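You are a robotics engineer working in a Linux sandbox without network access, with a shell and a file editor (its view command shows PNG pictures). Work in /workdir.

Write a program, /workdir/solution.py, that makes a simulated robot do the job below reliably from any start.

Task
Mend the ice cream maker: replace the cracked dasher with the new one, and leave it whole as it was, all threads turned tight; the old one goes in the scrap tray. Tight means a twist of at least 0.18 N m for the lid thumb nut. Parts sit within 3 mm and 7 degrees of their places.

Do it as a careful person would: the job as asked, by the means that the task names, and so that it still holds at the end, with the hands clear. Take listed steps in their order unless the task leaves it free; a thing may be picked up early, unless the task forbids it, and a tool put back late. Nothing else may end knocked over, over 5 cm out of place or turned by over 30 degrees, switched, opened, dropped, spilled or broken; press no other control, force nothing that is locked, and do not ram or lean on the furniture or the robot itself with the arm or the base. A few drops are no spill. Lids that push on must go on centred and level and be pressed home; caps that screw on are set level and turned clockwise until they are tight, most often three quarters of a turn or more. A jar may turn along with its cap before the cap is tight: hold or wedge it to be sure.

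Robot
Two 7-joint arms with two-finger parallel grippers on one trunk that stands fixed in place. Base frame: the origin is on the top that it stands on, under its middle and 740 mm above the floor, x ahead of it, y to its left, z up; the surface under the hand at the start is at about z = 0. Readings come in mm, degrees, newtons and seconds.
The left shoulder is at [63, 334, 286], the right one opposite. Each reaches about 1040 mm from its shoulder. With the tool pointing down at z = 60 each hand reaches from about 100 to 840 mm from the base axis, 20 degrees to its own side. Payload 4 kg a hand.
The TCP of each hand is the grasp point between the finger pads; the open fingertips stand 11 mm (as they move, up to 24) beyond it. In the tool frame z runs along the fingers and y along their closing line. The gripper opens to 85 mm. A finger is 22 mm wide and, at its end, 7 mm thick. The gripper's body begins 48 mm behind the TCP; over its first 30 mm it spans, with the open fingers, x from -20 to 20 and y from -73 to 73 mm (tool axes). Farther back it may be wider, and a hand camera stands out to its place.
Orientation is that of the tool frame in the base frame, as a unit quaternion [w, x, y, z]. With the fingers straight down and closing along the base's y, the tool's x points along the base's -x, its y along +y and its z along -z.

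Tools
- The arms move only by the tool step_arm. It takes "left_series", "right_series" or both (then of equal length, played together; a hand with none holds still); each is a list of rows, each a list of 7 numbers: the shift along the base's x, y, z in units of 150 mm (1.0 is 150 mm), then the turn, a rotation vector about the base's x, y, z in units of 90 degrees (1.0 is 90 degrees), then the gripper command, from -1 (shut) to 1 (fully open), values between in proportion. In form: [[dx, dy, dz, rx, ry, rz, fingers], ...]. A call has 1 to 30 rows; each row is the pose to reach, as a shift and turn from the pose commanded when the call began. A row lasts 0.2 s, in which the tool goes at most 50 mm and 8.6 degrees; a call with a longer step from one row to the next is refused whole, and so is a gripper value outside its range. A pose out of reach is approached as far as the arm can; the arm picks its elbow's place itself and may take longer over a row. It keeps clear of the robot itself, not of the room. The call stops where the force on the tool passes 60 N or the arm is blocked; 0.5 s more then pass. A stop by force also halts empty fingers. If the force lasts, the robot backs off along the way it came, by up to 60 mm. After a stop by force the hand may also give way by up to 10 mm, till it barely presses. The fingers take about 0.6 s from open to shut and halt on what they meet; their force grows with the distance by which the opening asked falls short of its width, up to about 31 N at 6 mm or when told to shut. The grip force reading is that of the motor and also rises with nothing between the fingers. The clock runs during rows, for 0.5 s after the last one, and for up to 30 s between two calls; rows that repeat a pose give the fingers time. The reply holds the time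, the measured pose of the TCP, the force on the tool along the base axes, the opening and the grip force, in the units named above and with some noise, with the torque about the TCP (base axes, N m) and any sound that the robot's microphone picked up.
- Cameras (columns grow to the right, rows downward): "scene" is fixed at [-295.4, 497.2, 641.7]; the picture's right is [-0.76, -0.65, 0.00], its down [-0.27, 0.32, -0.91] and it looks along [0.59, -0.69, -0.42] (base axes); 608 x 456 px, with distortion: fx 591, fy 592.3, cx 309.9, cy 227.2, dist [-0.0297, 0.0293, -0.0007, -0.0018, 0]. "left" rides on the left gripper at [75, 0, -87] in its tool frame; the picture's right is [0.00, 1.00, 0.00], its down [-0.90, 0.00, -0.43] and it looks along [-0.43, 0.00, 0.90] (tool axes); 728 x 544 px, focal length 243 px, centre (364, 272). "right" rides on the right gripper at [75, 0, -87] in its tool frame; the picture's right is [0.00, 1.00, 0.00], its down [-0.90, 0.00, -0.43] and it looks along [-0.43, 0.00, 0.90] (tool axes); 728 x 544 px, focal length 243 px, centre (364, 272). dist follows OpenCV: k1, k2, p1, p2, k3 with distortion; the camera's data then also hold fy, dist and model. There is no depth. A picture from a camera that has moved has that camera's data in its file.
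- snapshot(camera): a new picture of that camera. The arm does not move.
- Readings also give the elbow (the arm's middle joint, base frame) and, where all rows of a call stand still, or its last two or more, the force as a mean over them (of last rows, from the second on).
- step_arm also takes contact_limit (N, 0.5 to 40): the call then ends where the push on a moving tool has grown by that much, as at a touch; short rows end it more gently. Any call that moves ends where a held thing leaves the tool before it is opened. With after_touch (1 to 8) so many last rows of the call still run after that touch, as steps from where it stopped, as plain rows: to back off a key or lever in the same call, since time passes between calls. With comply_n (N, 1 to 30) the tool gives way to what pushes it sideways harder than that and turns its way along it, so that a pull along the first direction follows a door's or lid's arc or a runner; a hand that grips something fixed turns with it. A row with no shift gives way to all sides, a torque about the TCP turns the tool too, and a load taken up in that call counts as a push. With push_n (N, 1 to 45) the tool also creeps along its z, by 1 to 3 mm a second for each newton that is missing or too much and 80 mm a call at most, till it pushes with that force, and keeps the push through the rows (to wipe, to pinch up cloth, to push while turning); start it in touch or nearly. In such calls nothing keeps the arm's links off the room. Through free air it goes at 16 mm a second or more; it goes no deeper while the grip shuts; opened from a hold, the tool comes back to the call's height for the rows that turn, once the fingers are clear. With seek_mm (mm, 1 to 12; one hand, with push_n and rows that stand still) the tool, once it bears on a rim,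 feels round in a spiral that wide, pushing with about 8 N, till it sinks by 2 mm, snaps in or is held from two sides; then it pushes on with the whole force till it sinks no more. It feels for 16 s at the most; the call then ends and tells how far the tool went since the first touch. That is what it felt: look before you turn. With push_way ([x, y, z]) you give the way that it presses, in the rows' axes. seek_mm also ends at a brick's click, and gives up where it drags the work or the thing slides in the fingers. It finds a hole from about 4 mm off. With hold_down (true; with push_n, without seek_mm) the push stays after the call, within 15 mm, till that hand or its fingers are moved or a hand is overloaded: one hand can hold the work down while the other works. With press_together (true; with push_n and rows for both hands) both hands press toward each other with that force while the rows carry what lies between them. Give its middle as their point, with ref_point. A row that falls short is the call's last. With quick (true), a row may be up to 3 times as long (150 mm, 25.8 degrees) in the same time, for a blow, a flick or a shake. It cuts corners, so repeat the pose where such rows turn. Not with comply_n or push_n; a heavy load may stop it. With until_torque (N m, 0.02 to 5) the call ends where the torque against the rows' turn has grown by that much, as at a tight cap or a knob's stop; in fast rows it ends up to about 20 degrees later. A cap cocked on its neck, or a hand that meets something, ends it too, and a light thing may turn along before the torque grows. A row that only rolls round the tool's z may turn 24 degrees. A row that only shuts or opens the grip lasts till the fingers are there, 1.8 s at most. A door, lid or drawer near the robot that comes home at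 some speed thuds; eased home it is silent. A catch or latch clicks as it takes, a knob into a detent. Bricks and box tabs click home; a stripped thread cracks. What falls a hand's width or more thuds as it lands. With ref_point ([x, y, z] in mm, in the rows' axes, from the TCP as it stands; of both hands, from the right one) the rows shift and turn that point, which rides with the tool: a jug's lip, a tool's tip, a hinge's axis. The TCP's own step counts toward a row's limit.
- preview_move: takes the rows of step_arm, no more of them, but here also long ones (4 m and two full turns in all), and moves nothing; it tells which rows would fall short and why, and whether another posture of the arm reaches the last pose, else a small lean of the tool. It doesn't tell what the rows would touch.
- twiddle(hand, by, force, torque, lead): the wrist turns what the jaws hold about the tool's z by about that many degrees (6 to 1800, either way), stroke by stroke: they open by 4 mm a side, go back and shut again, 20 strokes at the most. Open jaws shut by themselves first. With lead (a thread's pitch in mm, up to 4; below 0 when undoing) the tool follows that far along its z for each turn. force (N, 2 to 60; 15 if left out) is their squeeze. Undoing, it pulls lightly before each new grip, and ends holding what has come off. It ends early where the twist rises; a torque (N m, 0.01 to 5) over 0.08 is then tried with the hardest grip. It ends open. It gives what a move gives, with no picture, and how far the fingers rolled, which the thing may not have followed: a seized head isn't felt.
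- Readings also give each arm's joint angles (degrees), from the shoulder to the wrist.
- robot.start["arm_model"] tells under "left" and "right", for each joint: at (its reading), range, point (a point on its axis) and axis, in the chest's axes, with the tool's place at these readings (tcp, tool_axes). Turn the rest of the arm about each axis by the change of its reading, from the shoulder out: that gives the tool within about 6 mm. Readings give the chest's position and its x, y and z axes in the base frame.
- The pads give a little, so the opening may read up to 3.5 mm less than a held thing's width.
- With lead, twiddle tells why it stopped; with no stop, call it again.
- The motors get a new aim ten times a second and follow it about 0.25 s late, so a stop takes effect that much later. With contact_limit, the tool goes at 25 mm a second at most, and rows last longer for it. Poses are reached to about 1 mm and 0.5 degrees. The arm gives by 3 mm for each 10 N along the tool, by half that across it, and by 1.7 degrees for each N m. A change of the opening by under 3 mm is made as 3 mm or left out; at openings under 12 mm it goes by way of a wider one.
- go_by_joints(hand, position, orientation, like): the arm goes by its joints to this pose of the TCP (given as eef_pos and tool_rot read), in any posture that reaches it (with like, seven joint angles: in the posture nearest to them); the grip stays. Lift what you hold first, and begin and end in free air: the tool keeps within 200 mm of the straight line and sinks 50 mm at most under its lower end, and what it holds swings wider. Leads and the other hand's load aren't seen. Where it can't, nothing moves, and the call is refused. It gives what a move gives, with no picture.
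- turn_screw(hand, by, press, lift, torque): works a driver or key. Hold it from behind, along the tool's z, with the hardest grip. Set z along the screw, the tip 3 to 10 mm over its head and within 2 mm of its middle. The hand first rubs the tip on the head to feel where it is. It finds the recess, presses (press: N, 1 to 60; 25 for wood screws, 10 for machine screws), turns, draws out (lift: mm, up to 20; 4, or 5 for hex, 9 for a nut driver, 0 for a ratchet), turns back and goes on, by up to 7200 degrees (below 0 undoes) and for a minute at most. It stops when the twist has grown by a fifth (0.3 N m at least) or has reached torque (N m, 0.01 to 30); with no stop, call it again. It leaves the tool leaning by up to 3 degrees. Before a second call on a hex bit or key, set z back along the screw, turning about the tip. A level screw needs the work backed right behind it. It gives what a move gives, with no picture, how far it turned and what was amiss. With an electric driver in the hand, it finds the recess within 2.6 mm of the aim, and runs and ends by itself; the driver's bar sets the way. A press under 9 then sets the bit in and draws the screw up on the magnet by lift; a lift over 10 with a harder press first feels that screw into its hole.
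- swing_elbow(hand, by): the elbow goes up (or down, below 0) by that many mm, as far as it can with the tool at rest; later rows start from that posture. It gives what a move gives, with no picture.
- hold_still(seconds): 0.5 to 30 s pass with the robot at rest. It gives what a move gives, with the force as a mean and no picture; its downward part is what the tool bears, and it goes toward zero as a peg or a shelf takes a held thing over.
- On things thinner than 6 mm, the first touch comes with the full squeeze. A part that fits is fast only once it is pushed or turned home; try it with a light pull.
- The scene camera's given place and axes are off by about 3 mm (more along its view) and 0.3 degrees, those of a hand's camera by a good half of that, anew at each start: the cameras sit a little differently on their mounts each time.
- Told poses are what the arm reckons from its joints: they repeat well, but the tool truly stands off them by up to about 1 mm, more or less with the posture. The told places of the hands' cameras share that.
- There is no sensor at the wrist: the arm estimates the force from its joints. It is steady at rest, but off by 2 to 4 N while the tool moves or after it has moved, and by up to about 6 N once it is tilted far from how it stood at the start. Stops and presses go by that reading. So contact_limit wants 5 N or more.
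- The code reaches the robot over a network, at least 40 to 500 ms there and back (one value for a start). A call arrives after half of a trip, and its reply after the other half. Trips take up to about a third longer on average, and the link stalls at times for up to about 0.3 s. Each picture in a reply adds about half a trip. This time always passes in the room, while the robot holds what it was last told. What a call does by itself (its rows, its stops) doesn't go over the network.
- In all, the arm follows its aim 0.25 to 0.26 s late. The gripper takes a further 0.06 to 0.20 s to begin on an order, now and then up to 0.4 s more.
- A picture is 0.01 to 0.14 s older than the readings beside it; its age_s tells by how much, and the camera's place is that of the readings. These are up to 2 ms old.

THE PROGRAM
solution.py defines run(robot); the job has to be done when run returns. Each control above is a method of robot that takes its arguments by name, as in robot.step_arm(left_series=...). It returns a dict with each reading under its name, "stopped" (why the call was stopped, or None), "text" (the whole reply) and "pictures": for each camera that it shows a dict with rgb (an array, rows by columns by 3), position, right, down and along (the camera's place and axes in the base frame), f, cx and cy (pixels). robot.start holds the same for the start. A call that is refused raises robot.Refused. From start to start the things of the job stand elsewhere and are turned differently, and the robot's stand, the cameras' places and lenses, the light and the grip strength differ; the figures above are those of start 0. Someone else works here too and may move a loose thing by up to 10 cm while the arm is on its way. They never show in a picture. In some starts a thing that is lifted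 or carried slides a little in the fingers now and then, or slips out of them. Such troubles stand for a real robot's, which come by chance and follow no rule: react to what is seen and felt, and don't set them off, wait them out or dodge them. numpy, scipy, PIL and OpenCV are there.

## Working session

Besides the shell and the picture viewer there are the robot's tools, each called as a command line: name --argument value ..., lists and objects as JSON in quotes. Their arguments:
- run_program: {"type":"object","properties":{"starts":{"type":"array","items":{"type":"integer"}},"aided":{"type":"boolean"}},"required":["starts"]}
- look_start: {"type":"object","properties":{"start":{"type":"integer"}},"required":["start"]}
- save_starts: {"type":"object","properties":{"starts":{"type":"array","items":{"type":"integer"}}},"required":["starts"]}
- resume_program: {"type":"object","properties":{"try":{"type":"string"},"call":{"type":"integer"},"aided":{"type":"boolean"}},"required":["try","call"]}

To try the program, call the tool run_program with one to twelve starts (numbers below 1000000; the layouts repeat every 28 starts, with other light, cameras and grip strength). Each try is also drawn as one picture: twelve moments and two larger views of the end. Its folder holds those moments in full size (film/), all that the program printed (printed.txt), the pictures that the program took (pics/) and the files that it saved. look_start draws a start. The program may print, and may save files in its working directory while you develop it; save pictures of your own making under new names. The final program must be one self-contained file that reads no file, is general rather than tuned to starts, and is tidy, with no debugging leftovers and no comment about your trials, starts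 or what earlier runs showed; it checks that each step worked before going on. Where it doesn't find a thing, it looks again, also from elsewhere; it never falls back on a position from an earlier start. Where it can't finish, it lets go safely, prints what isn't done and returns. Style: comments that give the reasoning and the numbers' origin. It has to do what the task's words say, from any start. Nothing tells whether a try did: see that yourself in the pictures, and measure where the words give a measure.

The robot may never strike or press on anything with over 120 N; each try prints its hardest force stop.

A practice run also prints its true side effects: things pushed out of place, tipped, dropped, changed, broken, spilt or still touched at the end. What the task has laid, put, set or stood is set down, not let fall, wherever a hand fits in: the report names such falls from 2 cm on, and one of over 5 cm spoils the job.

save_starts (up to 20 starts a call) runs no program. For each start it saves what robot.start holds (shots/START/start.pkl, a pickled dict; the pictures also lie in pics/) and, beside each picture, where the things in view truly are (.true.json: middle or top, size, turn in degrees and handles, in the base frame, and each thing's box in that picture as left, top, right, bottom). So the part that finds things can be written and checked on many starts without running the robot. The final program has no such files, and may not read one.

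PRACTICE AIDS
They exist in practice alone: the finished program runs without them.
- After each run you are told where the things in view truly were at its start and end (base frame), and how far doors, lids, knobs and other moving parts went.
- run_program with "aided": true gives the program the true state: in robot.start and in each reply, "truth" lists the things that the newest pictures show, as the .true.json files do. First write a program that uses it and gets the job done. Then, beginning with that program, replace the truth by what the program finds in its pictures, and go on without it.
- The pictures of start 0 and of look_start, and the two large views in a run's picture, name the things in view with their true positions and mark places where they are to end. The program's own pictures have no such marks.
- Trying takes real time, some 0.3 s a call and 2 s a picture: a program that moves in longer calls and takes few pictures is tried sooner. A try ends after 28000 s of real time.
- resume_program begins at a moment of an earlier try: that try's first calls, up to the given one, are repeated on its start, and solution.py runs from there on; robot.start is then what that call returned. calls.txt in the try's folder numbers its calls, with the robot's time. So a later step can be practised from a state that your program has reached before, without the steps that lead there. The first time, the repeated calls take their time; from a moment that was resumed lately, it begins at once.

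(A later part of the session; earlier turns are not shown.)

```bash
cd /workdir && ls dev dev/src && wc -l dev/src/* && cat dev/src/40_plan.py
```

```text
dev:
aid.py
brief.sh
build.sh
cal.py
cal2.py
cal3.py
cols.py
crop.py
dims.py
dropall.sh
ds.py
fake.py
fakeall.sh
fakedrop.py
fakeone.py
geo.py
kin.py
lay.py
lib0.py
log.py
m1.png
m2.png
mont.py
moved.py
nuts.py
plotlay.py
prev.py
probes.py
ramp.py
src
src_v1
src_v2
src_v3
src_v4
sub.py
t1.py
t10.py
t11.py
t12.py
t13.py
t2.py
t3.py
t4.py
t5.py
t6.py
t7.py
t8.py
t9.py
test_turn.py
tfind.py
tfind2.py
tfol.py
tfol2.py
two.sh
x1.py
x2.py
x3.py

dev/src:
00_head.py
10_things.py
20_arm.py
30_vision.py
40_plan.py
50_job.py
60_run.py
   79 dev/src/00_head.py
  232 dev/src/10_things.py
  174 dev/src/20_arm.py
  326 dev/src/30_vision.py
  337 dev/src/40_plan.py
  399 dev/src/50_job.py
   55 dev/src/60_run.py
 1602 total

# ------------------------------------------------------------------------------------- planning

# Balls (x, y, z, radius in the tool frame) round the half-open fingers, the gripper's body,
# the camera on its bracket and the wrist.
HAND_BALLS = np.array([(0, 34, 8, 16), (0, -34, 8, 16), (0, 46, -22, 20), (0, -46, -22, 20),
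                       (0, 50, -60, 26), (0, -50, -60, 26), (0, 0, -85, 42), (0, 0, -130, 46),
                       (80, 20, -100, 29), (80, -20, -100, 29), (45, 0, -125, 26),
                       (0, 0, -185, 72), (0, 0, -250, 52)], float)
LINK_RADIUS = 55.0
# The arms' columns, and the camera mast that leans back from between them.
COLUMNS = [cylinder(PALE, 50, (0, 340), 60, y) for y in (330, -330)]
MAST = [cylinder(PLAIN, 65, (0, 130)), box(PLAIN, (-22, 22), (-22, 22), (0, 800), shift(15) @ turn(y=-12.5))]
TRUNK = Thing('trunk', COLUMNS + MAST, local=np.eye(4))
WRIST_FLIP = 50.0  # degrees; postures further apart than this are not joined by a straight move
STEEPEST = 75.0  # degrees; the most that a hand may lean
HOVER = 60.0  # a hand this high over its work has it in the middle of its picture
PEEK = shift(x=-100)  # the lid hides the tub from the camera unless the hand stands back so far


def insets(points, corners):
    """How far points lie within each side of a convex outline whose corners run anticlockwise."""
    sides = np.roll(corners, -1, axis=0) - corners
    inward = sides[:, ::-1] * [-1, 1] / norm(sides, axis=1)[:, None]
    return points[..., :2] @ inward.T - (corners * inward).sum(1)


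def finger_points(width):
    """Points on the fingers, from shut on a width to open round it. From 7 mm at the tip they thicken 1 in 2."""
    tip, inner, outer = fingertip(width), width / 2 + 3, (width + SPARE) / 2 + 7
    profile = [(inner, tip), (inner, tip - 18), (outer, tip), *[(outer + 1 + up / 2, tip - up) for up in (6, 12, 20)]]
    return np.array([(x, side * y, z) for x in (-11, 0, 11) for side in (1, -1) for y, z in profile])


def lean_cost(tools, limit):
    """What it costs to lean the hand, the more so if one finger is lower than the other."""
    lean = lean_of(tools)
    cost = lean / 25 + (np.maximum(lean - 45, 0) / 12) ** 2 + 5 * np.abs(tools[..., 2, 1])
    return np.where(lean < limit, cost, np.inf)


class Planner:
    """Chooses hands, grasps, places and ways that are within reach and clear of everything."""

    def __init__(self, world, arms):
        self.world, self.arms, self.last = world, arms, None
        self.doubt = 0.0  # so much chance is added to the costs, so that a plan that failed is not repeated
        self.blocked = []  # tool poses that a hand did not reach, as something unseen was in the way

    def other(self, arm):
        return self.arms[arm is self.arms[0]]

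    @staticmethod
    def balls(arm, postures, part=None, held=None):
        """Centres (per posture) and radii of balls round an arm, its hand and the part it holds."""
        tools, joints = arm.forward(postures)
        upper_arm, forearm = (np.linspace(joints[:, k], joints[:, k + 2], 7, axis=1) for k in (1, 3))
        centres = [apply(tools, HAND_BALLS[:, :3]), upper_arm[:, 3:], forearm[:, 1:]]
        radii = [HAND_BALLS[:, 3], np.full(10, LINK_RADIUS)]
        if part is not None:
            centres.append(apply(tools @ held, part.points))
            radii.append(np.full(len(part.points), 4.0))
        return np.concatenate(centres, 1), np.concatenate(radii)

    def clearance(self, balls, ignore=()):
        """For each posture, the least distance of its balls from the things on the table."""
        centres, radii = balls
        things = [thing for thing in self.world.placed()
                  if thing not in ignore and thing.root not in ignore and not isinstance(thing.on, Arm)]
        return (np.min([thing.distance(centres) for thing in things + [TRUNK]], axis=0) - radii).min(-1)

    def room(self, balls, ignore=()):
        """Like clearance, with the table itself and a wall along its edge behind the leaflet."""
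        centres, radii = balls
        room = np.minimum(self.clearance(balls, ignore), (centres[..., 2] - radii).min(-1))
        if self.world.leaflet.local is None:
            return room
        corners = self.world.table
        wall = np.argmax((corners - np.roll(corners, -1, axis=0)) @ self.world.leaflet.pose[:2, 0])
        return np.minimum(room, (insets(centres, corners)[..., wall] - radii).min(-1))

    def fingers_fit(self, tools, width, part):
        """Whether the fingertips have room at each tool pose, the part itself aside."""
        return self.room((apply(tools, finger_points(width)), 0.0), [part]) > 1

    def rests(self, arm):
        """Where an idle arm may wait, and its balls there; further outward it leaves the other more room."""
        outward, out = np.array([(0, 190), (0, 300), (35, 220), (60, 290), (85, 340)]).T
        poses = shift(*arm.shoulder[:2]) @ turn(z=arm.sign * outward) @ shift(out, 0, 400) @ turn(z=180) @ DOWN
        centres, radii = self.balls(arm, arm.inverse(poses))
        room = self.room((centres, radii), self.world.parts)
        free = room >= min(40, room[:2].min())
        return poses[free], (centres[free], radii)

    @staticmethod
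    def between(balls, others):
        """The gap between two arms, for each posture of the one and each of the other."""
        gaps = norm(balls[0][:, None, :, None] - others[0][:, None], axis=-1)
        return (gaps - balls[1][:, None] - others[1]).min((2, 3))

    def cost(self, arm, tools, lift=0.0, part=None, held=None, base=None):
        """How awkward it is to work on a part at each tool pose, coming and going from `lift` above it.

        If the part is `held` (its pose in the hand), it has to keep clear of all but its base, too.
        """
        high = arm.inverse(shift(z=lift) @ tools)
        low = arm.inverse(tools, high)
        cost = np.where(np.abs(high - low).max(1) < WRIST_FLIP, self.doubt * RANDOM.random(len(tools)), np.inf)
        for tool in self.blocked:
            cost += 8 * (norm((tools - tool)[:, :3, 3], axis=1) < 20) * (np.abs(tools[:, :3, 1] @ tool[:3, 1]) > 0.8)
        others = self.rests(self.other(arm))[1]
        for postures, height in ((low, 0), (high, lift)):
            cost += arm.strain(postures) / 2
            fit = np.isfinite(cost)
            if fit.any():
                centres, radii = self.balls(arm, postures[fit])
                gaps = self.between((centres, radii), others)
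                first = 0 if height else 2  # at work the fingertips are checked apart
                room = self.room((centres[:, first:], radii[first:]), [part])
                if held is not None:
                    points = apply(shift(z=height) @ tools[fit] @ held, part.points)
                    room = np.minimum(room, self.clearance((points, 4.0), [part, base]))
                cost[fit] += np.where((room > 6) & (gaps.max(1) > 25),
                                      np.maximum(30 - room, 0) / 15 + (gaps < 60).sum(1) / 8, np.inf)
        return cost

    def goal(self, arm, part, held, width, base, places, costs):
        """The best of some places on a base (None: the table) for a part held so, and its cost."""
        fitting = base is self.world.tub
        lift = part.lift if fitting else HOVER
        tools = (places if base is None else base.pose @ places) @ inv(held)
        costs = costs + lean_cost(tools, part.lean if fitting else STEEPEST)
        postures, taking = arm.inverse(tools), arm.inverse((part.pose @ inv(held))[None])
        costs = costs + np.maximum(np.abs(postures - taking)[:, 4] - 90, 0) / 40  # a twisting forearm swings it wide
        likely = np.argsort(costs + arm.strain(postures))[:40]
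        places, tools, costs = places[likely], tools[likely], costs[likely]
        costs = costs + self.cost(arm, tools, lift, part, held, base)
        if fitting and part is self.world.lid:
            costs += self.cost(arm, shift(z=lift) @ tools @ PEEK, 0, part, held) / 4
        costs[~self.fingers_fit(shift(z=3) @ tools, width, part)] = np.inf
        return places[costs.argmin()], costs.min()

    def bounds(self, part, grips, base, places, costs):
        """For each grip, the least that it can cost to put a part at one of some places."""
        return (costs + lean_cost(places @ grips[:, None], part.lean if base is self.world.tub else STEEPEST)).min(1)

    def grips(self, part, grasp, pose):
        """A grasp's tool poses that come from above, each drawn back until the hand has room, and their costs."""
        limit = 3 if part.threaded else part.lean if part.on is self.world.tub else STEEPEST
        costs = grasp.cost + lean_cost(pose @ grasp.tools, limit)
        grips = grasp.tools[np.isfinite(costs), None] @ shift(z=-np.arange(18))
        free = self.fingers_fit(pose @ grips, grasp.width, part)
        free &= (part.distance(apply(grips, finger_points(grasp.width)), np.eye(4)) > 1).all(-1)
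        free &= (part.distance(apply(grips, HAND_BALLS[2:, :3]), np.eye(4)) > HAND_BALLS[2:, 3]).all(-1)
        some = np.flatnonzero(free.any(1))
        back = free[some].argmax(1)
        return grips[some, back], costs[np.isfinite(costs)][some] + back / 5

    def carry(self, part, base, places, costs):
        """The hand, its pose in the part's frame and the width to take a part by, so that it can be put
        at one of the places; None if there is no such way."""
        choices = []
        if isinstance(part.on, Arm):
            choices.append((0.0, 0.0, part.on, inv(part.local), part.width))
        for grasp in [] if choices else part.grasps:
            grips, own = self.grips(part, grasp, part.pose)
            bounds = self.bounds(part, grips, base, places, costs)
            for arm in self.arms if len(grips) else []:
                taking = self.cost(arm, part.pose @ grips, part.lift if part.on is self.world.tub else HOVER, part)
                taking += own + (arm is not self.last) / 2 + 5 * arm.glare
                if part in self.world.nuts and self.world.tub in (part.on, base):
                    taking += self.sweep(arm, part)[2]
                choices += zip(taking + bounds, taking, repeat(arm), grips, repeat(grasp.width))
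        best, least = None, np.inf
        for bound, taking, arm, grip, width in sorted(choices, key=lambda choice: choice[0])[:150]:
            if bound < least:
                cost = taking + self.goal(arm, part, inv(grip), width, base, places, costs)[1]
                if cost < least:
                    best, least = (arm, grip, width), cost
        return best

    def sweep(self, arm, nut):
        """The widest range of the hand's yaw that is free over a nut's stud, and its cost."""
        tool = shift(*(self.world.tub.pose @ nut.seat @ nut.grasps[0].tools[0])[:3, 3])
        heading = -arm.sign * arm.inverse((tool @ DOWN)[None])[0, 0]
        yaws = heading + np.arange(-160, 161, 10)  # the last joint is at 0 with the camera outward
        costs = self.cost(arm, tool @ turn(z=yaws + 180) @ DOWN, nut.lift, nut)
        edges = np.flatnonzero(np.diff(np.r_[0, np.isfinite(costs), 0])).reshape(-1, 2)
        first, end = max(edges, key=lambda edge: edge[1] - edge[0], default=(0, 0))
        if end - first < 13:  # strokes under 120 degrees leave no margin at their ends
            return 0.0, 0.0, np.inf
        return yaws[first], yaws[end - 1], costs[first:end].min() + 33 / (end - first)

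    def spots(self, part, stance):
        """Free places on the table for a part in a stance, and their costs: the nearer the tub, the better."""
        x, y, yaw = np.array(list(product(range(160, 760, 30), range(-690, 691, 30), range(0, 360, 45)))).T
        places = shift(x, y) @ turn(z=yaw) @ stance
        outline = apply(places, part.points[ConvexHull(apply(stance, part.points)[:, :2]).vertices])
        inside = insets(outline, self.world.table).min((1, 2)) > 50
        places, outline = places[inside], outline[inside]
        outline = np.concatenate([outline, (outline + part.centre(places)[:, None]) / 2], axis=1)
        room = np.min([self.clearance((outline + (0, 0, z), 0.0), [part]) for z in (0, 100)], axis=0)  # ears overhang
        way = norm(part.centre(places)[:, :2] - self.world.tub.pose[:2, 3], axis=1)
        costs = np.where(room > 20, np.maximum(70 - room, 0) / 25 + way / 180, np.inf)
        best = np.argsort(costs)[:900]
        return places[best], costs[best]

    def onward(self, part, places, goals):
        """What it costs, at each of some places of one stance, to take a part anew and bring it to a goal."""
        costs = np.full(len(places), 30.0)
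        for grasp, goal in product(part.grasps, goals):
            grips, own = self.grips(part, grasp, places[0])
            likely = np.argsort(own + self.bounds(part, grips, *goal))[:6] if len(grips) else []
            for arm, best in product(self.arms, likely):
                cost = own[best] + self.goal(arm, part, inv(grips[best]), grasp.width, *goal)[1]
                better = costs > cost + 1
                if better.any():
                    taking = self.cost(arm, places[better] @ grips[best], HOVER, part)
                    costs[better] = np.minimum(costs[better], cost + taking)
        return costs

    def shove(self, part):
        """A hand, a pose for its shut fingers behind a part and a level way to push it into the open; or None."""
        points, corners = apply(part.pose, part.points), apply(part.pose, part.corners)
        floor, lift = max(corners[:, 2].min(), 0), corners[:, 2].max() + 40
        points[:, 2] = np.maximum(points[:, 2], floor + 10)
        yaw, lean = np.array(list(product(range(0, 360, 15), range(-48, 61, 12)))).T
        hands = turn(z=yaw) @ DOWN @ turn(y=lean) @ shift(z=-fingertip(0))
        hands[:, :3, 3] += part.centre(part.pose) * (1, 1, 0)
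        hands[:, 2, 3] += floor + 3 + 11 * np.abs(hands[:, 2, 0])  # the fingertips' lower corner stays 3 mm up
        best, least = None, np.inf
        for way in np.array(ring(45, 16))[:, :3, 3] if floor < 8 else []:
            room = self.clearance((points + np.linspace(0, 1, 5)[:, None, None] * way, 0.0), [part])
            if room.min() < min(room[0], 10) - 3 or insets(points + way, self.world.table).min() < 30:
                continue
            starts = shift(*np.outer(way, np.linspace(-3, 0, 30))) @ hands[:, None]
            touching = (part.distance(apply(starts, finger_points(0))) < 1).any(-1)
            tools = starts[np.arange(len(hands)), touching.argmax(1) - 1]
            worth = min(room[-1], 60) / 10 - norm(points.mean(0) + way - (400, 0, 0)) / 40  # room, and easy reach
            costs = np.where(touching.any(1), lean_cost(tools, STEEPEST) - worth, np.inf)
            for arm in self.arms:
                both = costs + sum(np.where(self.fingers_fit(poses, 0, part), self.cost(arm, poses, lift, part), np.inf)
                                   for poses in (tools, shift(*way) @ tools))
                if both.min() < least:
                    best, least = (arm, tools[both.argmin()], lift, way), both.min()
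        return best

    def outlook(self, point, height, views):
        """A hand, and a pose for it at about that height, that shows a point from a new side; or None."""
        x, y, z, yaw = np.array([(*step[:2, 3], z, yaw) for step in ring(110, 8) + ring(220, 8)
                                 for z in (0, 70, 140) for yaw in range(0, 360, 45)]).T
        tools = shift(point[0] + x, point[1] + y, height + z) @ turn(z=yaw) @ DOWN
        behind_fingers = x * tools[:, 0, 0] + y * tools[:, 1, 0] > 50
        distances = [norm((tools @ CAMERA - view.camera)[:, :2, 3], axis=1) for view in views]
        novelty = np.min(distances, axis=0, initial=200)
        costs = np.hypot(x, y) / 40 + z / 40 + 4 * behind_fingers - novelty / 40
        costs = np.array([costs + self.cost(arm, tools, 0, *arm.burden) + 5 * arm.glare + 3 * bool(arm.load)
                          + (arm is not self.last) for arm in self.arms])
        side, best = np.unravel_index(costs.argmin(), costs.shape)
        return (self.arms[side], tools[best]) if np.isfinite(costs[side, best]) else None

    def route(self, arm, target):
        """The way to a pose in free air: how far to rise straight, then the postures to pass."""
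        other = self.other(arm)
        others = self.balls(other, other.joints[None], *other.burden)
        rises = (40, 80, 130, 190, 260)
        upright, end = arm.inverse(arm.pose[None], arm.joints)[0], arm.inverse(target[None])[0]
        starts, lower = [(0, arm.joints)], upright
        for rise in rises:
            higher = arm.inverse((shift(z=rise) @ arm.pose)[None], lower)
            if np.isinf(arm.strain(higher)[0]) or np.abs(higher - lower).max() > WRIST_FLIP:
                break
            lower = higher[0]
            starts.append((rise, lower))
        # Detours: high in front of the arm, above the target, or with the shoulder raised.
        middles = arm.inverse(np.array([shift(*arm.shoulder[:2]) @ shift(out, 0, z) @ DOWN
                                        for out, z in ((400, 340), (500, 380), (330, 460))]))
        middles[:, [0, 6]] = (upright + end)[[0, 6]] / 2
        raised = -np.eye(7)[1]
        middles = [(300, posture) for posture in (*middles, arm.joints + 20 * raised)]
        ends = [(rise + 20, arm.inverse((shift(z=rise) @ target)[None], end)[0]) for rise in rises]
        ends += [(100 + 8 * angle, end + angle * raised) for angle in (12, 24, 36)]
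        # If those fail: along the fingers, and by way of chance postures.
        ends += [(700 + back, arm.inverse((target @ shift(z=-back))[None], end)[0]) for back in (60, 130)]
        chance = np.linspace(upright, end, 120) + 15 * raised + RANDOM.normal(0, (25, 15, 0, 20, 30, 30, 30), (120, 7))
        middles += [(1500, posture) for posture in chance[np.isfinite(arm.strain(chance))]]
        ends = [stop for stop in ends if np.isfinite(arm.strain(stop[1][None])[0])]
        ways = [[stop for stop in (*way, (0, end)) if stop] for way in product(starts, [None] + middles, [None] + ends)]

        def gaps(postures):
            balls = self.balls(arm, postures, *arm.burden)
            return np.minimum(self.room(balls), self.between(balls, others)[:, 0])

        @cache
        def spare(first, last):
            """How much more than 25 mm a leg keeps clear. Near its ends, a way need be no wider than they are."""
            postures = np.linspace(first, last, 40)
            track = arm.forward(postures)[0][:, :2, 3]
            near = ramp(norm(track[:, None] - [arm.pose[:2, 3], target[:2, 3]], axis=2), 150, 50)
            found, wanted = gaps(postures), 25 - (near * np.maximum(29 - given, 0)).max(1)
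            if arm.load:  # a part is best carried over the table
                found = np.minimum(found, np.maximum(insets(track, self.world.table).min(1) + 200 * near.max(1), 6))
            return np.where(found < np.minimum(wanted, 5), -np.inf, found - wanted).min()

        given, best, most = gaps(np.array([arm.joints, end])), None, -np.inf
        for way in sorted(ways, key=lambda way: sum(stop[0] for stop in way)):
            if most > (0 if sum(stop[0] for stop in way) < 1500 else -15):
                break
            legs = [(tuple(a[1]), tuple(b[1])) for a, b in zip(way, way[1:])]
            if all(spare(*leg) > most + 3 for leg in legs):
                best, most = way, min(spare(*leg) for leg in legs)
        if best is None or given[1] < 0:
            raise Trouble(f'the {arm.side} arm has no free way')
        return best[0][0], [posture for _, posture in best]

    def travel(self, arm, target):
        if apart(arm.pose, target, 25, 12):
            rise, postures = self.route(arm, target)
            if rise:
                arm.step((0, 0, rise))
            poses = [*arm.forward(np.array(postures))[0][1:-1], target]
            for first, last, pose in zip(postures, postures[1:], poses):
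                arm.swing(first, last, pose)
        elif apart(arm.pose, target, 3, 1.5):
            arm.move(target)

    def go(self, arm, target):
        """Bring a hand to a pose in free air, with the other arm out of its way."""
        other, self.last = self.other(arm), arm
        poses = np.array([shift(z=rise) @ pose for pose in (arm.pose, target) for rise in (-60, 0, 100)])
        rests, others = self.rests(other)
        gaps = self.between(self.balls(arm, arm.inverse(poses), *arm.burden), others).min(0)
        good = rests[gaps >= min(60, gaps.max())]
        if all(apart(other.pose, pose, 20, 20) for pose in good):
            self.travel(other, good[0])
        self.travel(arm, target)
```

```bash
cd /workdir && cat dev/src/00_head.py dev/src/10_things.py dev/src/20_arm.py; cat dev/build.sh dev/log.py dev/brief.sh dev/moved.py
```

```text
"""Mend the ice cream maker: replace the cracked dasher with the new one.

The order is the leaflet's, backwards and then forwards: crank, thumb nuts and lid come off and
wait on the table, the cracked dasher is laid in the scrap tray, the new one is stood in the can,
and lid, nuts and crank go back on.

Every thing is a model of a few boxes and cylinders. The models serve to find the things in the
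pictures, to fit their outlines for an exact place, and to keep the arms clear of them. The hand
looks before each grip and before each setting down, and goes the last stretch by touch. A step
that meets something unexpected raises Trouble and is planned anew from what is seen then.

Units are mm, degrees and newtons; poses are 4 x 4 matrices, in the base frame unless told otherwise.
"""
from functools import cache
from itertools import product, repeat

import cv2
import numpy as np
from numpy.linalg import inv, norm
from scipy.ndimage import gaussian_filter1d
from scipy.spatial import ConvexHull
from scipy.spatial.transform import Rotation


class Trouble(Exception):
    """A step did not go as expected; the text says what was seen or felt."""


# ---------------------------------------------------------------------------------------- poses

def motion(way, rotation):
    """The pose that turns by a rotation vector and then shifts; stacks of them give a stack."""
    way, rotation = np.broadcast_arrays(way, np.radians(rotation))
    pose = np.tile(np.eye(4), (*way.shape[:-1], 1, 1))
    pose[..., :3, 3] = way
    pose[..., :3, :3] = Rotation.from_rotvec(rotation.reshape(-1, 3).copy()).as_matrix().reshape(*way.shape, 3)
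    return pose


def shift(x=0.0, y=0.0, z=0.0):
    return motion(np.stack(np.broadcast_arrays(x, y, z), -1), np.zeros(3))


def turn(x=0.0, y=0.0, z=0.0):
    return motion(np.zeros(3), np.stack(np.broadcast_arrays(x, y, z), -1))


def apply(pose, points):
    """Points carried along by one pose, or by each of a stack of poses."""
    return points @ np.swapaxes(pose[..., :3, :3], -1, -2) + pose[..., None, :3, 3]


def yaw_of(pose):
    return np.degrees(np.arctan2(pose[..., 1, 0], pose[..., 0, 0]))


def lean_of(tools):
    """How far tool poses lean from pointing straight down."""
    return np.degrees(np.arccos(np.clip(-tools[..., 2, 2], -1, 1)))


def tilt_between(one, other):
    """How far one pose is tipped against another, whatever their yaws."""
    return np.degrees(np.arccos(np.clip(one[2, :3] @ other[2, :3], -1, 1)))


def difference(start, end):
    """The shift and the rotation vector, in base axes, that lead from one pose to another."""
    rotation = Rotation.from_matrix(end[:3, :3] @ start[:3, :3].T)
    return end[:3, 3] - start[:3, 3], rotation.as_rotvec(degrees=True)


def apart(one, other, mm, degrees):
    step, rotation = difference(one, other)
    return norm(step) > mm or norm(rotation) > degrees


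DOWN = np.diag([-1.0, 1.0, -1.0, 1.0])  # fingers straight down, closing along y


# --------------------------------------------------------------------------------------- things

# GLOSSY is the top of something black, which can mirror the lamp; PLAIN pieces are not looked for.
WHITE, PALE, PRINTED, GREY, BLACK, GLOSSY, RED, YELLOW, PINE, PLAIN = range(10)


class Piece:
    """A box or an upright cylinder of one colour, in the frame of the thing it belongs to.

    `hollow` makes a vessel of it, open at the top: the thickness of its wall and of its floor.
    """

    def __init__(self, colour, is_round, half, pose, hollow=None):
        self.colour, self.is_round, self.half, self.pose = colour, is_round, np.array(half, float), pose
        self.hollow = hollow

    def distance(self, points):
        """Distance of points (in the piece's own frame) from its surface, negative inside."""
        over = np.abs(points) - self.half
        if self.is_round:
            over = np.stack([np.hypot(points[..., 0], points[..., 1]) - self.half[0], over[..., 2]], -1)
        distance = norm(np.maximum(over, 0), axis=-1) + np.minimum(over.max(-1), 0)
        if self.hollow:
            wall, floor = self.hollow
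            to_wall = -over[..., :-1].max(-1) - wall
            to_wall = np.where(to_wall > 0, np.hypot(to_wall, np.maximum(over[..., -1], 0)), to_wall)
            return np.maximum(distance, np.minimum(to_wall, points[..., 2] + self.half[2] - floor))
        return distance

    def hit(self, eye, rays):
        """At what multiple of its length each ray from the eye meets the piece; infinite if never."""
        rays = np.where(rays == 0, 1e-9, rays)
        middle, spread = -eye / rays, self.half / np.abs(rays)
        if self.is_round:
            square = (rays[:, :2] ** 2).sum(1, keepdims=True)
            middle[:, :2] = nearest = -rays[:, :2] @ eye[:2, None] / square
            chord = nearest ** 2 + (self.half[0] ** 2 - eye[:2] @ eye[:2]) / square
            spread[:, :2] = np.sign(chord) * np.sqrt(np.abs(chord))
        enter, leave = (middle - spread).max(1), (middle + spread).min(1)
        is_open = self.distance(eye + enter[:, None] * rays) > 0.01 if self.hollow else False
        return np.where((enter > 0) & (enter < leave), np.where(is_open, leave, enter), np.inf)

    def edges(self):
        """Rows for points along the edges: place, the two faces' normals, radius and inner depth.

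        The flanks of a cylinder depend on the view: they are points of its axis, with a radius.
        """
        axes, depth = np.eye(3), np.median(self.half)
        spacing = max(2.5, depth / 10)

        def along(axis):
            count = int(2 * self.half[axis] / spacing) + 1
            return np.outer((2 * np.arange(count) + 1) / count - 1, self.half * axes[axis])

        if self.is_round:
            angles = np.linspace(0, 2 * np.pi, int(2 * np.pi * self.half[0] / spacing), endpoint=False)
            sides = np.stack([np.cos(angles), np.sin(angles), 0 * angles], 1)
            rows = [((side + end) * self.half, side, end, 0) for side in sides for end in (axes[2], -axes[2])]
            rows += [(point, axes[0], side, self.half[0]) for point in along(2) for side in (axes[1], -axes[1])]
        else:
            rows = [(point + (first + second) * self.half, first, second, 0) for k in range(3) for point in along(k)
                    for first in (axes[k - 1], -axes[k - 1]) for second in (axes[k - 2], -axes[k - 2])]
        return np.array([np.r_[(*row, depth)] for row in rows])


def box(colour, xs, ys, zs, pose=np.eye(4), hollow=None):
    low, high = np.array([xs, ys, zs], float).T
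    return Piece(colour, False, (high - low) / 2, pose @ shift(*(high + low) / 2), hollow)


def cylinder(colour, radius, zs, x=0.0, y=0.0, hollow=None):
    return Piece(colour, True, (radius, radius, (zs[1] - zs[0]) / 2), shift(x, y, np.mean(zs)), hollow)


# The sizes are measured in the hand cameras' pictures. Each origin lies in the underside; x runs
# along the ears of tub and lid, the crank's arm, the dasher's paddle and the long side of the rest.
STUD_X = 88.0
TUB = [cylinder(PALE, 70.2, (0, 114.6), hollow=(19, 18)), cylinder(PLAIN, 52, (17, 114), hollow=(1, 1)),
       box(PALE, (65, 101.5), (-13.8, 13.8), (96, 114.6)), box(PALE, (-101.5, -65), (-13.8, 13.8), (96, 114.6)),
       cylinder(PLAIN, 3, (115, 135), STUD_X), cylinder(PLAIN, 3, (115, 135), -STUD_X)]
LID = [cylinder(PALE, 70, (0, 5)), box(PALE, (-102.2, 102.2), (-14.1, 14.1), (0, 5)), cylinder(PALE, 18, (5, 38))]
NUT = [cylinder(BLACK, 14, (8.7, 20)), cylinder(BLACK, 9, (0, 8.7))]
CRANK = [box(RED, (-15.7, 15.7), (-15.7, 15.7), (0, 20.7)), box(RED, (0, 60.5), (-6.5, 6.5), (14, 21)),
         cylinder(WHITE, 8.5, (21, 43), 52)]
HOLDER = [box(PINE, (-54.7, 54.7), (-34.7, 34.7), (0, 21))]
TRAY = [box(GREY, (-94.5, 94.5), (-64.5, 64.5), (0, 30), hollow=(1, 4)),  # it widens toward its rim
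        *[box(GREY, (-half, half), (out - 5, out), (27, 30), turn(z=yaw + side))
          for yaw, half, out in ((0, 90, 69), (90, 60, 99)) for side in (0, 180)]]
LEAFLET = [box(PRINTED, (-210, 210), (0, 303), (0, 2), shift(y=-95) @ turn(x=61)),
           box(PRINTED, (-210, 210), (-96, 96), (0, 3)),
           box(PLAIN, (-205, 205), (-68, 85), (0, 45))]  # so that nothing is taken to lie under it


def dasher(colour):
    return [cylinder(colour, 5, (2, 135)), box(colour, (-3.5, 3.5), (-3.5, 3.5), (135, 151.5)),
            *[box(colour, (x - 4.8, x + 4.8), (-1.9, 1.9), (16.3, 87.7)) for x in (-43, 43)],
            *[box(colour, (-47.8, 47.8), (-1.9, 1.9), (z - 4.2, z + 4.2)) for z in (20.5, 52, 83.5)]]


PINCH = 10.0  # the middle of the closed pads' useful length lies this far beyond the TCP


class Grasp:
    """The ways to pinch a part at a point where it is `width` thick, as tool poses in its frame.

    The closing line lies level in the part at one of the yaws; the hand may lean any way about it.
    """

    def __init__(self, point, width, yaws, cost=0.0):
        self.width, self.cost = width, cost
        yaw, lean = np.array(list(product(yaws, range(0, 360, 10)))).T
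        self.tools = shift(*point) @ turn(z=yaw) @ DOWN @ turn(y=lean) @ shift(z=-PINCH)


class Thing:
    """A rigid thing. It rests `on` another thing, in a hand or (None) freely in the room.

    tips: turns about x and y that give the stances in which it can lie on the table, handiest first.
    """

    def __init__(self, name, pieces, on=None, local=None, tips=((0, 0),)):
        self.name, self.pieces, self.on, self.local = name, pieces, on, local
        self.lost = local is None  # then it has to be looked for, and its pose is only where it was last
        self.corners = np.vstack([apply(p.pose, np.array(list(product((-1, 1), repeat=3))) * p.half) for p in pieces])
        self.low, self.high = self.corners.min(0), self.corners.max(0)
        self.middle = (self.low + self.high) / 2
        axes = [np.linspace(a, b, int((b - a) / 20) + 2) for a, b in zip(self.low, self.high)]
        grid = np.array(list(product(*axes)))
        self.points = grid[self.distance(grid, np.eye(4)) < 8]  # a rough cloud for clearance checks
        self.stances = np.array([shift(z=-apply(turn(*tip), self.corners)[:, 2].min()) @ turn(*tip) for tip in tips])

    @property
    def pose(self):
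        return self.local if self.on is None else self.on.pose @ self.local

    @property
    def root(self):
        """The thing that this one stands on, or else itself."""
        return self.on if isinstance(self.on, Thing) else self

    def rest(self, on, pose):
        self.on, self.local, self.lost = on, pose if on is None else inv(on.pose) @ pose, False

    def centre(self, poses):
        return apply(poses, self.middle[None])[..., 0, :]

    def distance(self, points, pose=None):
        pose = self.pose if pose is None else pose
        return np.min([p.distance(apply(inv(pose @ p.pose), points)) for p in self.pieces], axis=0)


class Part(Thing):
    """A thing that is handled.

    seat: its place in the tub's frame; entry: how high over the seat it can first meet the machine;
    lift: the way up from the seat into free air; lean: how far the hand may lean to fit it;
    nudges: offsets to feel round with when it does not go in at once.
    """

    def __init__(self, name, pieces, on, seat, grasps, entry, lift, lean, nudges=(), tips=((0, 0),)):
        super().__init__(name, pieces, on, seat, tips)
        self.seat, self.grasps, self.entry, self.lift, self.lean = seat, grasps, entry, lift, lean
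        self.nudges = [np.eye(4), np.eye(4), *nudges]  # the second try follows a new look
        self.width = grasps[0].width  # where it is being held
        self.origin = on, seat  # where it was taken from
        self.fell_from, self.threaded = None, pieces is NUT
        self.wound = 0.0  # degrees that a nut has been turned on


def ring(radius, count):
    return [shift(radius * np.cos(a), radius * np.sin(a)) for a in np.linspace(0, 2 * np.pi, count, endpoint=False)]


def twists(*angles):
    return [turn(z=sign * angle) for angle in angles for sign in (1, -1)]


class World:
    """What is known of the things on the table."""

    def __init__(self):
        self.tub, self.holder = Thing('tub', TUB), Thing('dasher holder', HOLDER)
        self.tray, self.leaflet = Thing('scrap tray', TRAY), Thing('leaflet', LEAFLET)
        # The nudges are about as wide as each fit's play: 1.2 mm and 6 degrees for the crank's
        # square hole, 0.7 mm for a nut, 1 mm and 0.7 degrees for the lid, 3 mm for the dasher.
        self.crank = Part('crank', CRANK, self.tub, shift(z=153),
                          [Grasp((0, 0, 17), 32, (0, 180)), Grasp((52, 0, 35), 17, (0, 90, 180, 270), cost=4)],
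                          entry=17, lift=60, lean=26, nudges=ring(1.6, 6) + twists(7) + ring(3.2, 12),
                          tips=[(0, 0), (0, -90), (90, 0), (-90, 0), (0, 18), (0, -159)])
        head = [Grasp((0, 0, 18.5), 28, range(0, 360, 30)),
                Grasp((0, 0, 6), 28, (0, 180), cost=4)]  # for a nut that lies upside down
        self.nuts = [Part(name, NUT, self.tub, shift(x, 0, 121), head,
                          entry=14, lift=55, lean=14, nudges=ring(1.0, 6) + ring(2.0, 12),
                          tips=[(0, 0), (0, 90), (0, 180), (0, 50)])
                     for name, x in (('first thumb nut', STUD_X), ('second thumb nut', -STUD_X))]
        self.lid = Part('lid', LID, self.tub, shift(z=115), [Grasp((0, 0, 26), 36, (90, -90, 60, -60, 120, -120))],
                        entry=55, lift=100, lean=26, nudges=ring(1.4, 6) + twists(0.9, 1.8) + ring(2.8, 12))
        shaft = [Grasp((0, 0, 124), 10, (90, -90)), Grasp((0, 0, 124), 10, (60, -60, 120, -120), cost=3),
                 Grasp((0, 0, 108), 10, (90, -90), cost=3)]
        self.old, self.new = (Part(name, dasher(colour), self.tub, shift(z=18), shaft, entry=97, lift=135, lean=75,
                                   nudges=ring(4, 6) + ring(8, 10), tips=[(90, 0), (-90, 0)])
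                              for name, colour in (('cracked dasher', YELLOW), ('new dasher', WHITE)))
        self.new.on, self.new.local = self.holder, shift(z=6)
        self.table = None  # the corners of its outline
        self.bases = [self.leaflet, self.tub, self.holder, self.tray]  # in the order in which they are looked for
        self.dashers = [self.old, self.new]
        self.parts = [self.crank, *self.nuts, self.lid, *self.dashers]
        self.things = self.bases + self.parts

    def placed(self):
        """The things that have been seen somewhere."""
        return [thing for thing in self.things if thing.root.local is not None]

    def settle(self, thing, pose):
        """Note the pose at which a thing was found, and what it rests on there."""
        if thing in (self.tub, self.lid) and thing.local is not None and pose[:3, 0] @ thing.pose[:3, 0] < 0:
            pose = pose @ turn(z=180)  # these look the same either way round
        thing.rest(None, pose)
        if thing in self.parts:
            thing.fell_from = None
< truncated lines 301-325 >
...    self.robot, self.side, self.sign = robot, side, 1 if side == 'left' else -1
        model, chest = robot.start['arm_model'][side], np.array(robot.start['chest position'])
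        self.model_joints, self.model_axes = np.array(model['at']), np.array(model['axis'])
        self.model_points = np.array(model['point']) + chest
        self.model_tool = shift(*np.array(model['tcp']) + chest)
        self.model_tool[:3, :3] = np.transpose(model['tool_axes'])
        stretched = self.forward(np.zeros((1, 7)))[1][0]
        self.shoulder = np.append(stretched[0, :2], stretched[1, 2])
        self.opening, self.load, self.glare = OPEN, None, 0.0
        self.read(robot.start)
        self.aim = self.pose.copy()  # the pose last commanded, from which the robot counts the rows

    @property
    def burden(self):
        """The part in the hand and its pose there."""
        return self.load, self.load and self.load.local

    def read(self, reply):
        w, x, y, z = reply[f'{self.side}_tool_rot']
        self.pose = shift(*reply[f'{self.side}_eef_pos'])
        self.pose[:3, :3] = Rotation.from_quat([x, y, z, w]).as_matrix()
        self.joints = np.array(reply[f'{self.side}_joint angles'])
        self.force = np.array(reply[f'{self.side}_wrist_force'])
        self.gap = reply[f'{self.side}_finger_gap']

    def forward(self, postures):
        """Tool poses and joint points for a stack of postures."""
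        carried, points = np.tile(np.eye(4), (len(postures), 1, 1)), []
        for axis, point, change in zip(self.model_axes, self.model_points, (postures - self.model_joints).T):
            points.append(apply(carried, point[None])[:, 0])
            step = np.tile(np.eye(4), (len(postures), 1, 1))
            step[:, :3, :3] = Rotation.from_rotvec(np.outer(change, axis), degrees=True).as_matrix()
            step[:, :3, 3] = point - step[:, :3, :3] @ point
            carried = carried @ step
        return carried @ self.model_tool, np.stack(points, 1)

    def inverse(self, poses, like=None):
        """Postures with the elbow straight up (third joint 0) for a stack of tool poses."""
        x, y, z = (poses[:, :3, 3] - HAND * poses[:, :3, 2] - self.shoulder).T
        out, heading = np.hypot(x, y), np.arctan2(y, x)
        cosine = (out * out + z * z - UPPER_ARM ** 2 - FOREARM ** 2) / (2 * UPPER_ARM * FOREARM)
        elbow = np.arccos(np.clip(cosine, -1, 1))
        pitch = np.arctan2(out, z) - np.arctan2(FOREARM * np.sin(elbow), UPPER_ARM + FOREARM * np.cos(elbow))
        forearm = Rotation.from_euler('ZY', np.stack([heading, pitch + elbow], 1))
        wrist = forearm.inv().as_matrix() @ poses[:, :3, :3] @ np.diag([-1, -1, 1])
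        # Of the wrist's two ways to get there, take the one nearer to `like`, or else the easier one.
        ways = []
        for way in (1, -1):
            twist = np.arctan2(way * wrist[:, 1, 2], way * wrist[:, 0, 2])
            bend = way * np.arccos(np.clip(wrist[:, 2, 2], -1, 1))
            roll = np.arctan2(way * wrist[:, 2, 1], -way * wrist[:, 2, 0])
            ways.append(np.degrees(np.stack([-self.sign * heading, pitch, 0 * pitch, elbow,
                                             self.sign * twist, bend, self.sign * roll], 1)))
        first, second = (self.strain(way) if like is None else np.abs(way - like)[:, 4] for way in ways)
        return np.where((first <= second)[:, None], *ways)

    @staticmethod
    def strain(postures):
        """A cost that grows toward the joints' limits and is infinite just short of them."""
        heading, _, _, elbow, twist, bend, roll = np.abs(postures).T
        roll = roll + np.minimum(twist, 40) / 2  # with a twisted forearm the roll drifts in straight moves
        cost = (np.maximum(elbow - 130, 0) / 8 + np.maximum(50 - elbow, 0) / 15 + np.maximum(25 - bend, 0) / 15
                + np.maximum(bend - 100, 0) / 15 + (roll / 150) ** 2 + twist / 150 + np.maximum(twist - 70, 0) / 20)
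        within = (heading < 150) & (elbow > 14) & (elbow < 143) & (twist < 150) & (bend < 114) & (roll < 166)
        return np.where(within, cost, np.inf)

    def call(self, control, **arguments):
        """Use a control of the robot, take its readings and see that the load is still there."""
        reply = control(**arguments)
        self.read(reply)
        self.aim = self.pose.copy()
        if self.load is not None and self.gap < self.load.width - 6:
            part, self.load = self.load, None
            part.on, part.local = part.origin
            part.lost, part.fell_from = True, self.pose[:3, 3]
            raise Trouble(f'the {part.name} slipped out of the fingers')
        if 'out of reach' in reply['text']:
            raise Trouble(f'the {self.side} arm fell short of its aim')
        return reply

    def step(self, way=(0, 0, 0), rotation=(0, 0, 0), mm=40.0, degrees=8.0, hold=0, **options):
        """Shift and turn in even rows of at most `mm` and `degrees`; True if an option stopped it."""
        count = int(max(norm(way) / mm, norm(rotation) / degrees)) + 1
        whole = np.append(np.divide(way, 150), np.divide(rotation, 90))
        rows = [[*map(float, whole * min((i + 1) / count, 1)), 2 * self.opening / OPEN - 1]
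                for i in range(count + hold)]
        aim = turn(*rotation) @ self.aim
        aim[:3, 3] = self.aim[:3, 3] + way
        stopped = self.call(self.robot.step_arm, **{f'{self.side}_series': rows}, **options)['stopped']
        if stopped and not options:
            raise Trouble(f'the {self.side} arm was stopped: {stopped}')
        if stopped:
            aim[2, 3] = self.pose[2, 3]
        if not apart(aim, self.pose, 5, 2):
            self.aim = aim
        return bool(stopped)

    def move(self, pose, **options):
        return self.step(*difference(self.aim, pose), **options)

    def feel(self, z, mm=5.0, beyond=0.0):
        """Go straight up or down to a height and a little `beyond` it, unless something is met.

        Gives how far short of the height the hand ends. An early stop counts only once it repeats,
        as the force estimate drifts. The stop comes 0.25 s late: rows of 2 mm add 8 N, of 5 mm 20 N.
        """
        way, short = np.sign(z - self.aim[2, 3]), np.inf
        while True:
            rest = abs(z + way * beyond - self.aim[2, 3])
            stopped = self.step((0, 0, way * min(rest, 28 * mm)), mm=mm, contact_limit=TOUCH)
            before, short = short, way * (z - self.pose[2, 3])
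            if short < 3 or before - short < 1:
                return short
            if stopped:
                mm = min(mm, 2.0)

    def roll(self, angle, rise=0.0, **options):
        """Turn the upright hand, anticlockwise seen from above. Faster rows would swing the elbow."""
        return self.step((0, 0, rise), (0, 0, angle), degrees=13, **options)

    def swing(self, first, last, pose):
        """Go by the joints from one posture to another, whose tool pose is given.

        The robot takes only ways that keep near the straight one, so a wide arc goes in halves.
        """
        middle = (first + last) / 2
        halfway = self.forward(middle[None])[0][0]
        way, rotation = difference(self.pose, pose)
        chord = turn(*rotation / 2) @ self.pose
        chord[:3, 3] = self.pose[:3, 3] + way / 2
        if not apart(halfway, chord, 80, 7):
            x, y, z, w = map(float, Rotation.from_matrix(pose[:3, :3]).as_quat())
            try:
                reply = self.call(self.robot.go_by_joints, hand=self.side, position=pose[:3, 3].tolist(),
                                  orientation=[w, x, y, z], like=last.tolist())
            except self.robot.Refused:
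                if not apart(halfway, chord, 12, 3):
                    self.move(pose)
                    return
            else:
                if reply['stopped'] or apart(self.pose, pose, 8, 4):
                    raise Trouble(f'the {self.side} arm did not arrive: {reply["stopped"]}')
                self.aim = pose.copy()
                return
        if np.abs(last - first).max() < 8:
            raise Trouble(f'the {self.side} arm cannot follow its way')
        self.swing(first, middle, halfway)
        self.swing(middle, last, pose)

    def jaws(self, opening):
        self.opening = opening
        self.step(hold=1)

    def grip(self, part):
        self.jaws(0)
        if abs(self.gap - part.width) > 4:  # the pads give by up to 3.5 mm
            found = self.gap
            self.jaws(part.width + SPARE)
            part.lost = True
            raise Trouble(f'the fingers closed to {found:.0f} mm instead of on the {part.name}')

cd /workdir; cat dev/src/[0-9]*.py "$@" > solution.py; python3 -c "import ast;ast.parse(open('/workdir/solution.py').read())"; python3 -m pyflakes solution.py 2>/dev/null | head


# ================= development only: logging =================
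import pickle, time, sys
np.set_printoptions(suppress=True, precision=1, linewidth=250)
_LOG = open('log.txt', 'w'); _LOOKS = []; _S = {'clock': 0, 'n': 0, 'step': ''}
def log(*a): print(*a, file=_LOG, flush=True)
_call = Arm.call
def _where():
    f = sys._getframe(2); n = []
    while f and len(n) < 3:
        if f.f_code.co_name not in ('step', 'call', 'wrapped'): n.append(f.f_code.co_name)
        f = f.f_back
    return '<'.join(n)
def call(self, control, **a):
    w = _where()
    def wrapped(**a):
        r = control(**a); self.read(r); _S['clock'] = r['clock']; _S['n'] += 1
        extra = [l[:110] for l in r['text'].split('\n') if not l.startswith(('left_', 'right_', 'chest', 'clock', 'left joints', 'right joints'))]
        extra = ['TOUCH' if 'changed by as much' in l else l for l in extra]
        e = Rotation.from_matrix((self.pose @ DOWN)[:3, :3]).as_euler('xyz', degrees=True)
        log('%3d %5.1f' % (_S['n'], r['clock']), self.side[0], w, self.pose[:3, 3], e, 'f', self.force, 'tz', r[self.side + '_torque'][2], 'gap', self.gap, 'q', self.joints.round().astype(int), *extra)
        return r
    return _call(self, wrapped, **a)
Arm.call = call
def _state(world):
    return {t.name: (None if t.on is None else getattr(t.on, 'name', None) or t.on.side, t.local) for t in world.bases + world.parts}
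class _Spy:
    def __init__(s, robot): s._r = robot
    def __getattr__(s, n): return getattr(s._r, n)
    def snapshot(s, camera):
        r = s._r.snapshot(camera=camera); _S['n'] += 1; job = _S['job']
        t = r.get('truth'); _S['truth'] = t = t['things'] if isinstance(t, dict) else t
        p = r['pictures'][camera]; name = 'look%03d.png' % len(_LOOKS)
        cv2.imwrite(name, np.ascontiguousarray(p['rgb'][..., ::-1]))
        _LOOKS.append(dict(file=name, camera=camera, picture={k: v for k, v in p.items() if k != 'rgb'}, truth=t, step=_S['step'], where=_where(), call=_S['n'],
                           state=_state(job.world), table=job.world.table, arms={a.side: (a.pose, a.gap, a.joints, a.opening) for a in job.arms}))
        pickle.dump(_LOOKS, open('looks.pkl', 'wb')); log('%3d LOOK' % _S['n'], name, camera, _where())
        return r
_attempt = Job.attempt
def attempt(self, name, step, *a):
    _S['step'] = name; log('====', name, 'call', _S['n'])
    def step2(*a):
        try: step(*a)
        except Trouble as t: log('!!!! TROUBLE', t); raise
    return _attempt(self, name, step2, *a)
Job.attempt = attempt
_NAMES = {'tub': 'ice cream tub', 'crank': 'ice cream crank', 'lid': 'ice cream lid', 'first thumb nut': 'lid thumb nut', 'second thumb nut': 'lid thumb nut', 'leaflet': 'ice cream leaflet'}
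def _err(thing, pose):
    c = [(np.array(t['centre']) - thing.centre(pose), t) for t in _S.get('truth') or [] if t['name'] == _NAMES.get(thing.name, thing.name)]
    if not c: return ''
    d, t = min(c, key=lambda x: norm(x[0])); return 'true-est %s yaw %d/%.1f tilt %d/%.1f' % (d, t['yaw'], yaw_of(pose), t['tilt'], tilt_between(pose, np.eye(4)))
_follow, _find, _fit = Eyes.follow, Eyes.find, Shape.fit
def fit(self, *a, **k):
    r = _fit(self, *a, **k); _S['shares'].append(r[1]); return r
def follow(self, thing, view):
    P = thing.pose; _S['shares'] = []; ok = _follow(self, thing, view)
    log('      follow', thing.name, ok, '%.2f' % max(_S['shares']), 'moved', *difference(P, thing.pose), _err(thing, thing.pose)); return ok
def find(self, thing, views, *a):
    _S['shares'] = [0]; P = _find(self, thing, views, *a)
    log('      find', thing.name, '%.2f' % max(_S['shares']), *(() if P is None else (P[:3, 3], _err(thing, P)))); return P
Eyes.follow, Eyes.find, Shape.fit = follow, find, fit
def run(robot):
    pickle.dump(dict(robot.start), open('start.pkl', 'wb'))
    job = _S['job'] = Job(_Spy(robot)); t0 = time.process_time()
    job.run(); print('t', _S['clock']); log('cpu', time.process_time() - t0)
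_jaws = Arm.jaws
def jaws(self, opening):
    f = sys._getframe(1); P = self.pose; _jaws(self, opening)
    if f.f_code.co_name == 'tighten': log('TWIST wound %.0f twist %.2f' % (f.f_locals['nut'].wound, difference(self.pose, P)[1][2] / SPRING))
Arm.jaws = jaws
# usage: brief.sh 024 : troubles, low shares, large errors
for d in /workdir/runs/$1_start*; do python3 - $d <<'P'
import sys,re
L=open(sys.argv[1]+'/log.txt').read().split('\n'); print('##',sys.argv[1].split('/')[-1], [l for l in L if l.startswith('cpu')])
step='';n=0;look=''
for l in L:
    if l.startswith('===='):
        if n>1: print('   ',step,'nudges',n-1)
        step=l[5:];n=0
    if 'LOOK' in l: look=l.split()[2][4:7]; n+='look<insert' in l; n+= n==0 and 'bring<insert' in l
    m=re.match(r'\s+follow (.*?) (True|False) ([\d.]+) moved \[(.*?)\] \[(.*?)\](?: true-est \[(.*?)\])?',l)
    if m:
        e=[float(x) for x in (m[6] or '0 0 0').split()]; mv=[float(x) for x in m[4].split()]
        if m[2]=='False' or float(m[3])<(.58 if m[1] in('tub','scrap tray') else .72) or max(map(abs,e))>3 or max(map(abs,mv))>5: print('   ',look,l.strip()[:150])
    if l.startswith('!!!!'): print('   ',step,l[12:])
    if l.startswith('      find'):
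        m=re.search(r'true-est \[(.*?)\]',l)
        if 'things' not in step or not m or max(abs(float(x)) for x in m[1].split())>4: print('   ',look,l.strip()[:150])
if n>1: print('   ',step,'nudges',n-1)
print('    rolled',re.findall(r'rolled: (\d+)','\n'.join(L)),set(re.findall(r'sound[^\n]*|heard[^\n]*','\n'.join(L))))
P
done
"""bystanders that moved in logged runs: moved.py 047"""
import pickle,glob,sys,numpy as np
for f in sorted(glob.glob('/workdir/runs/%s*/looks.pkl'%sys.argv[1])):
    L=pickle.load(open(f,'rb')); last={}; out=[]
    for i,l in enumerate(L):
        for t in l['truth'] or []:
            if t['name'] in('ice cream leaflet','scrap tray','dasher holder','ice cream tub'):
                c=np.array([*t['centre'][:2],t['yaw']]); p=last.get(t['name'])
                if p is not None and np.abs((c-p[1]+180)%360-180).max()>4: out.append('%s %d-%d %s'%(t['name'].split()[-1],p[0],i,c-p[1]))
                last[t['name']]=i,c
    if out: print(f.split('/')[-2],*out[:4],sep=' | ')
```

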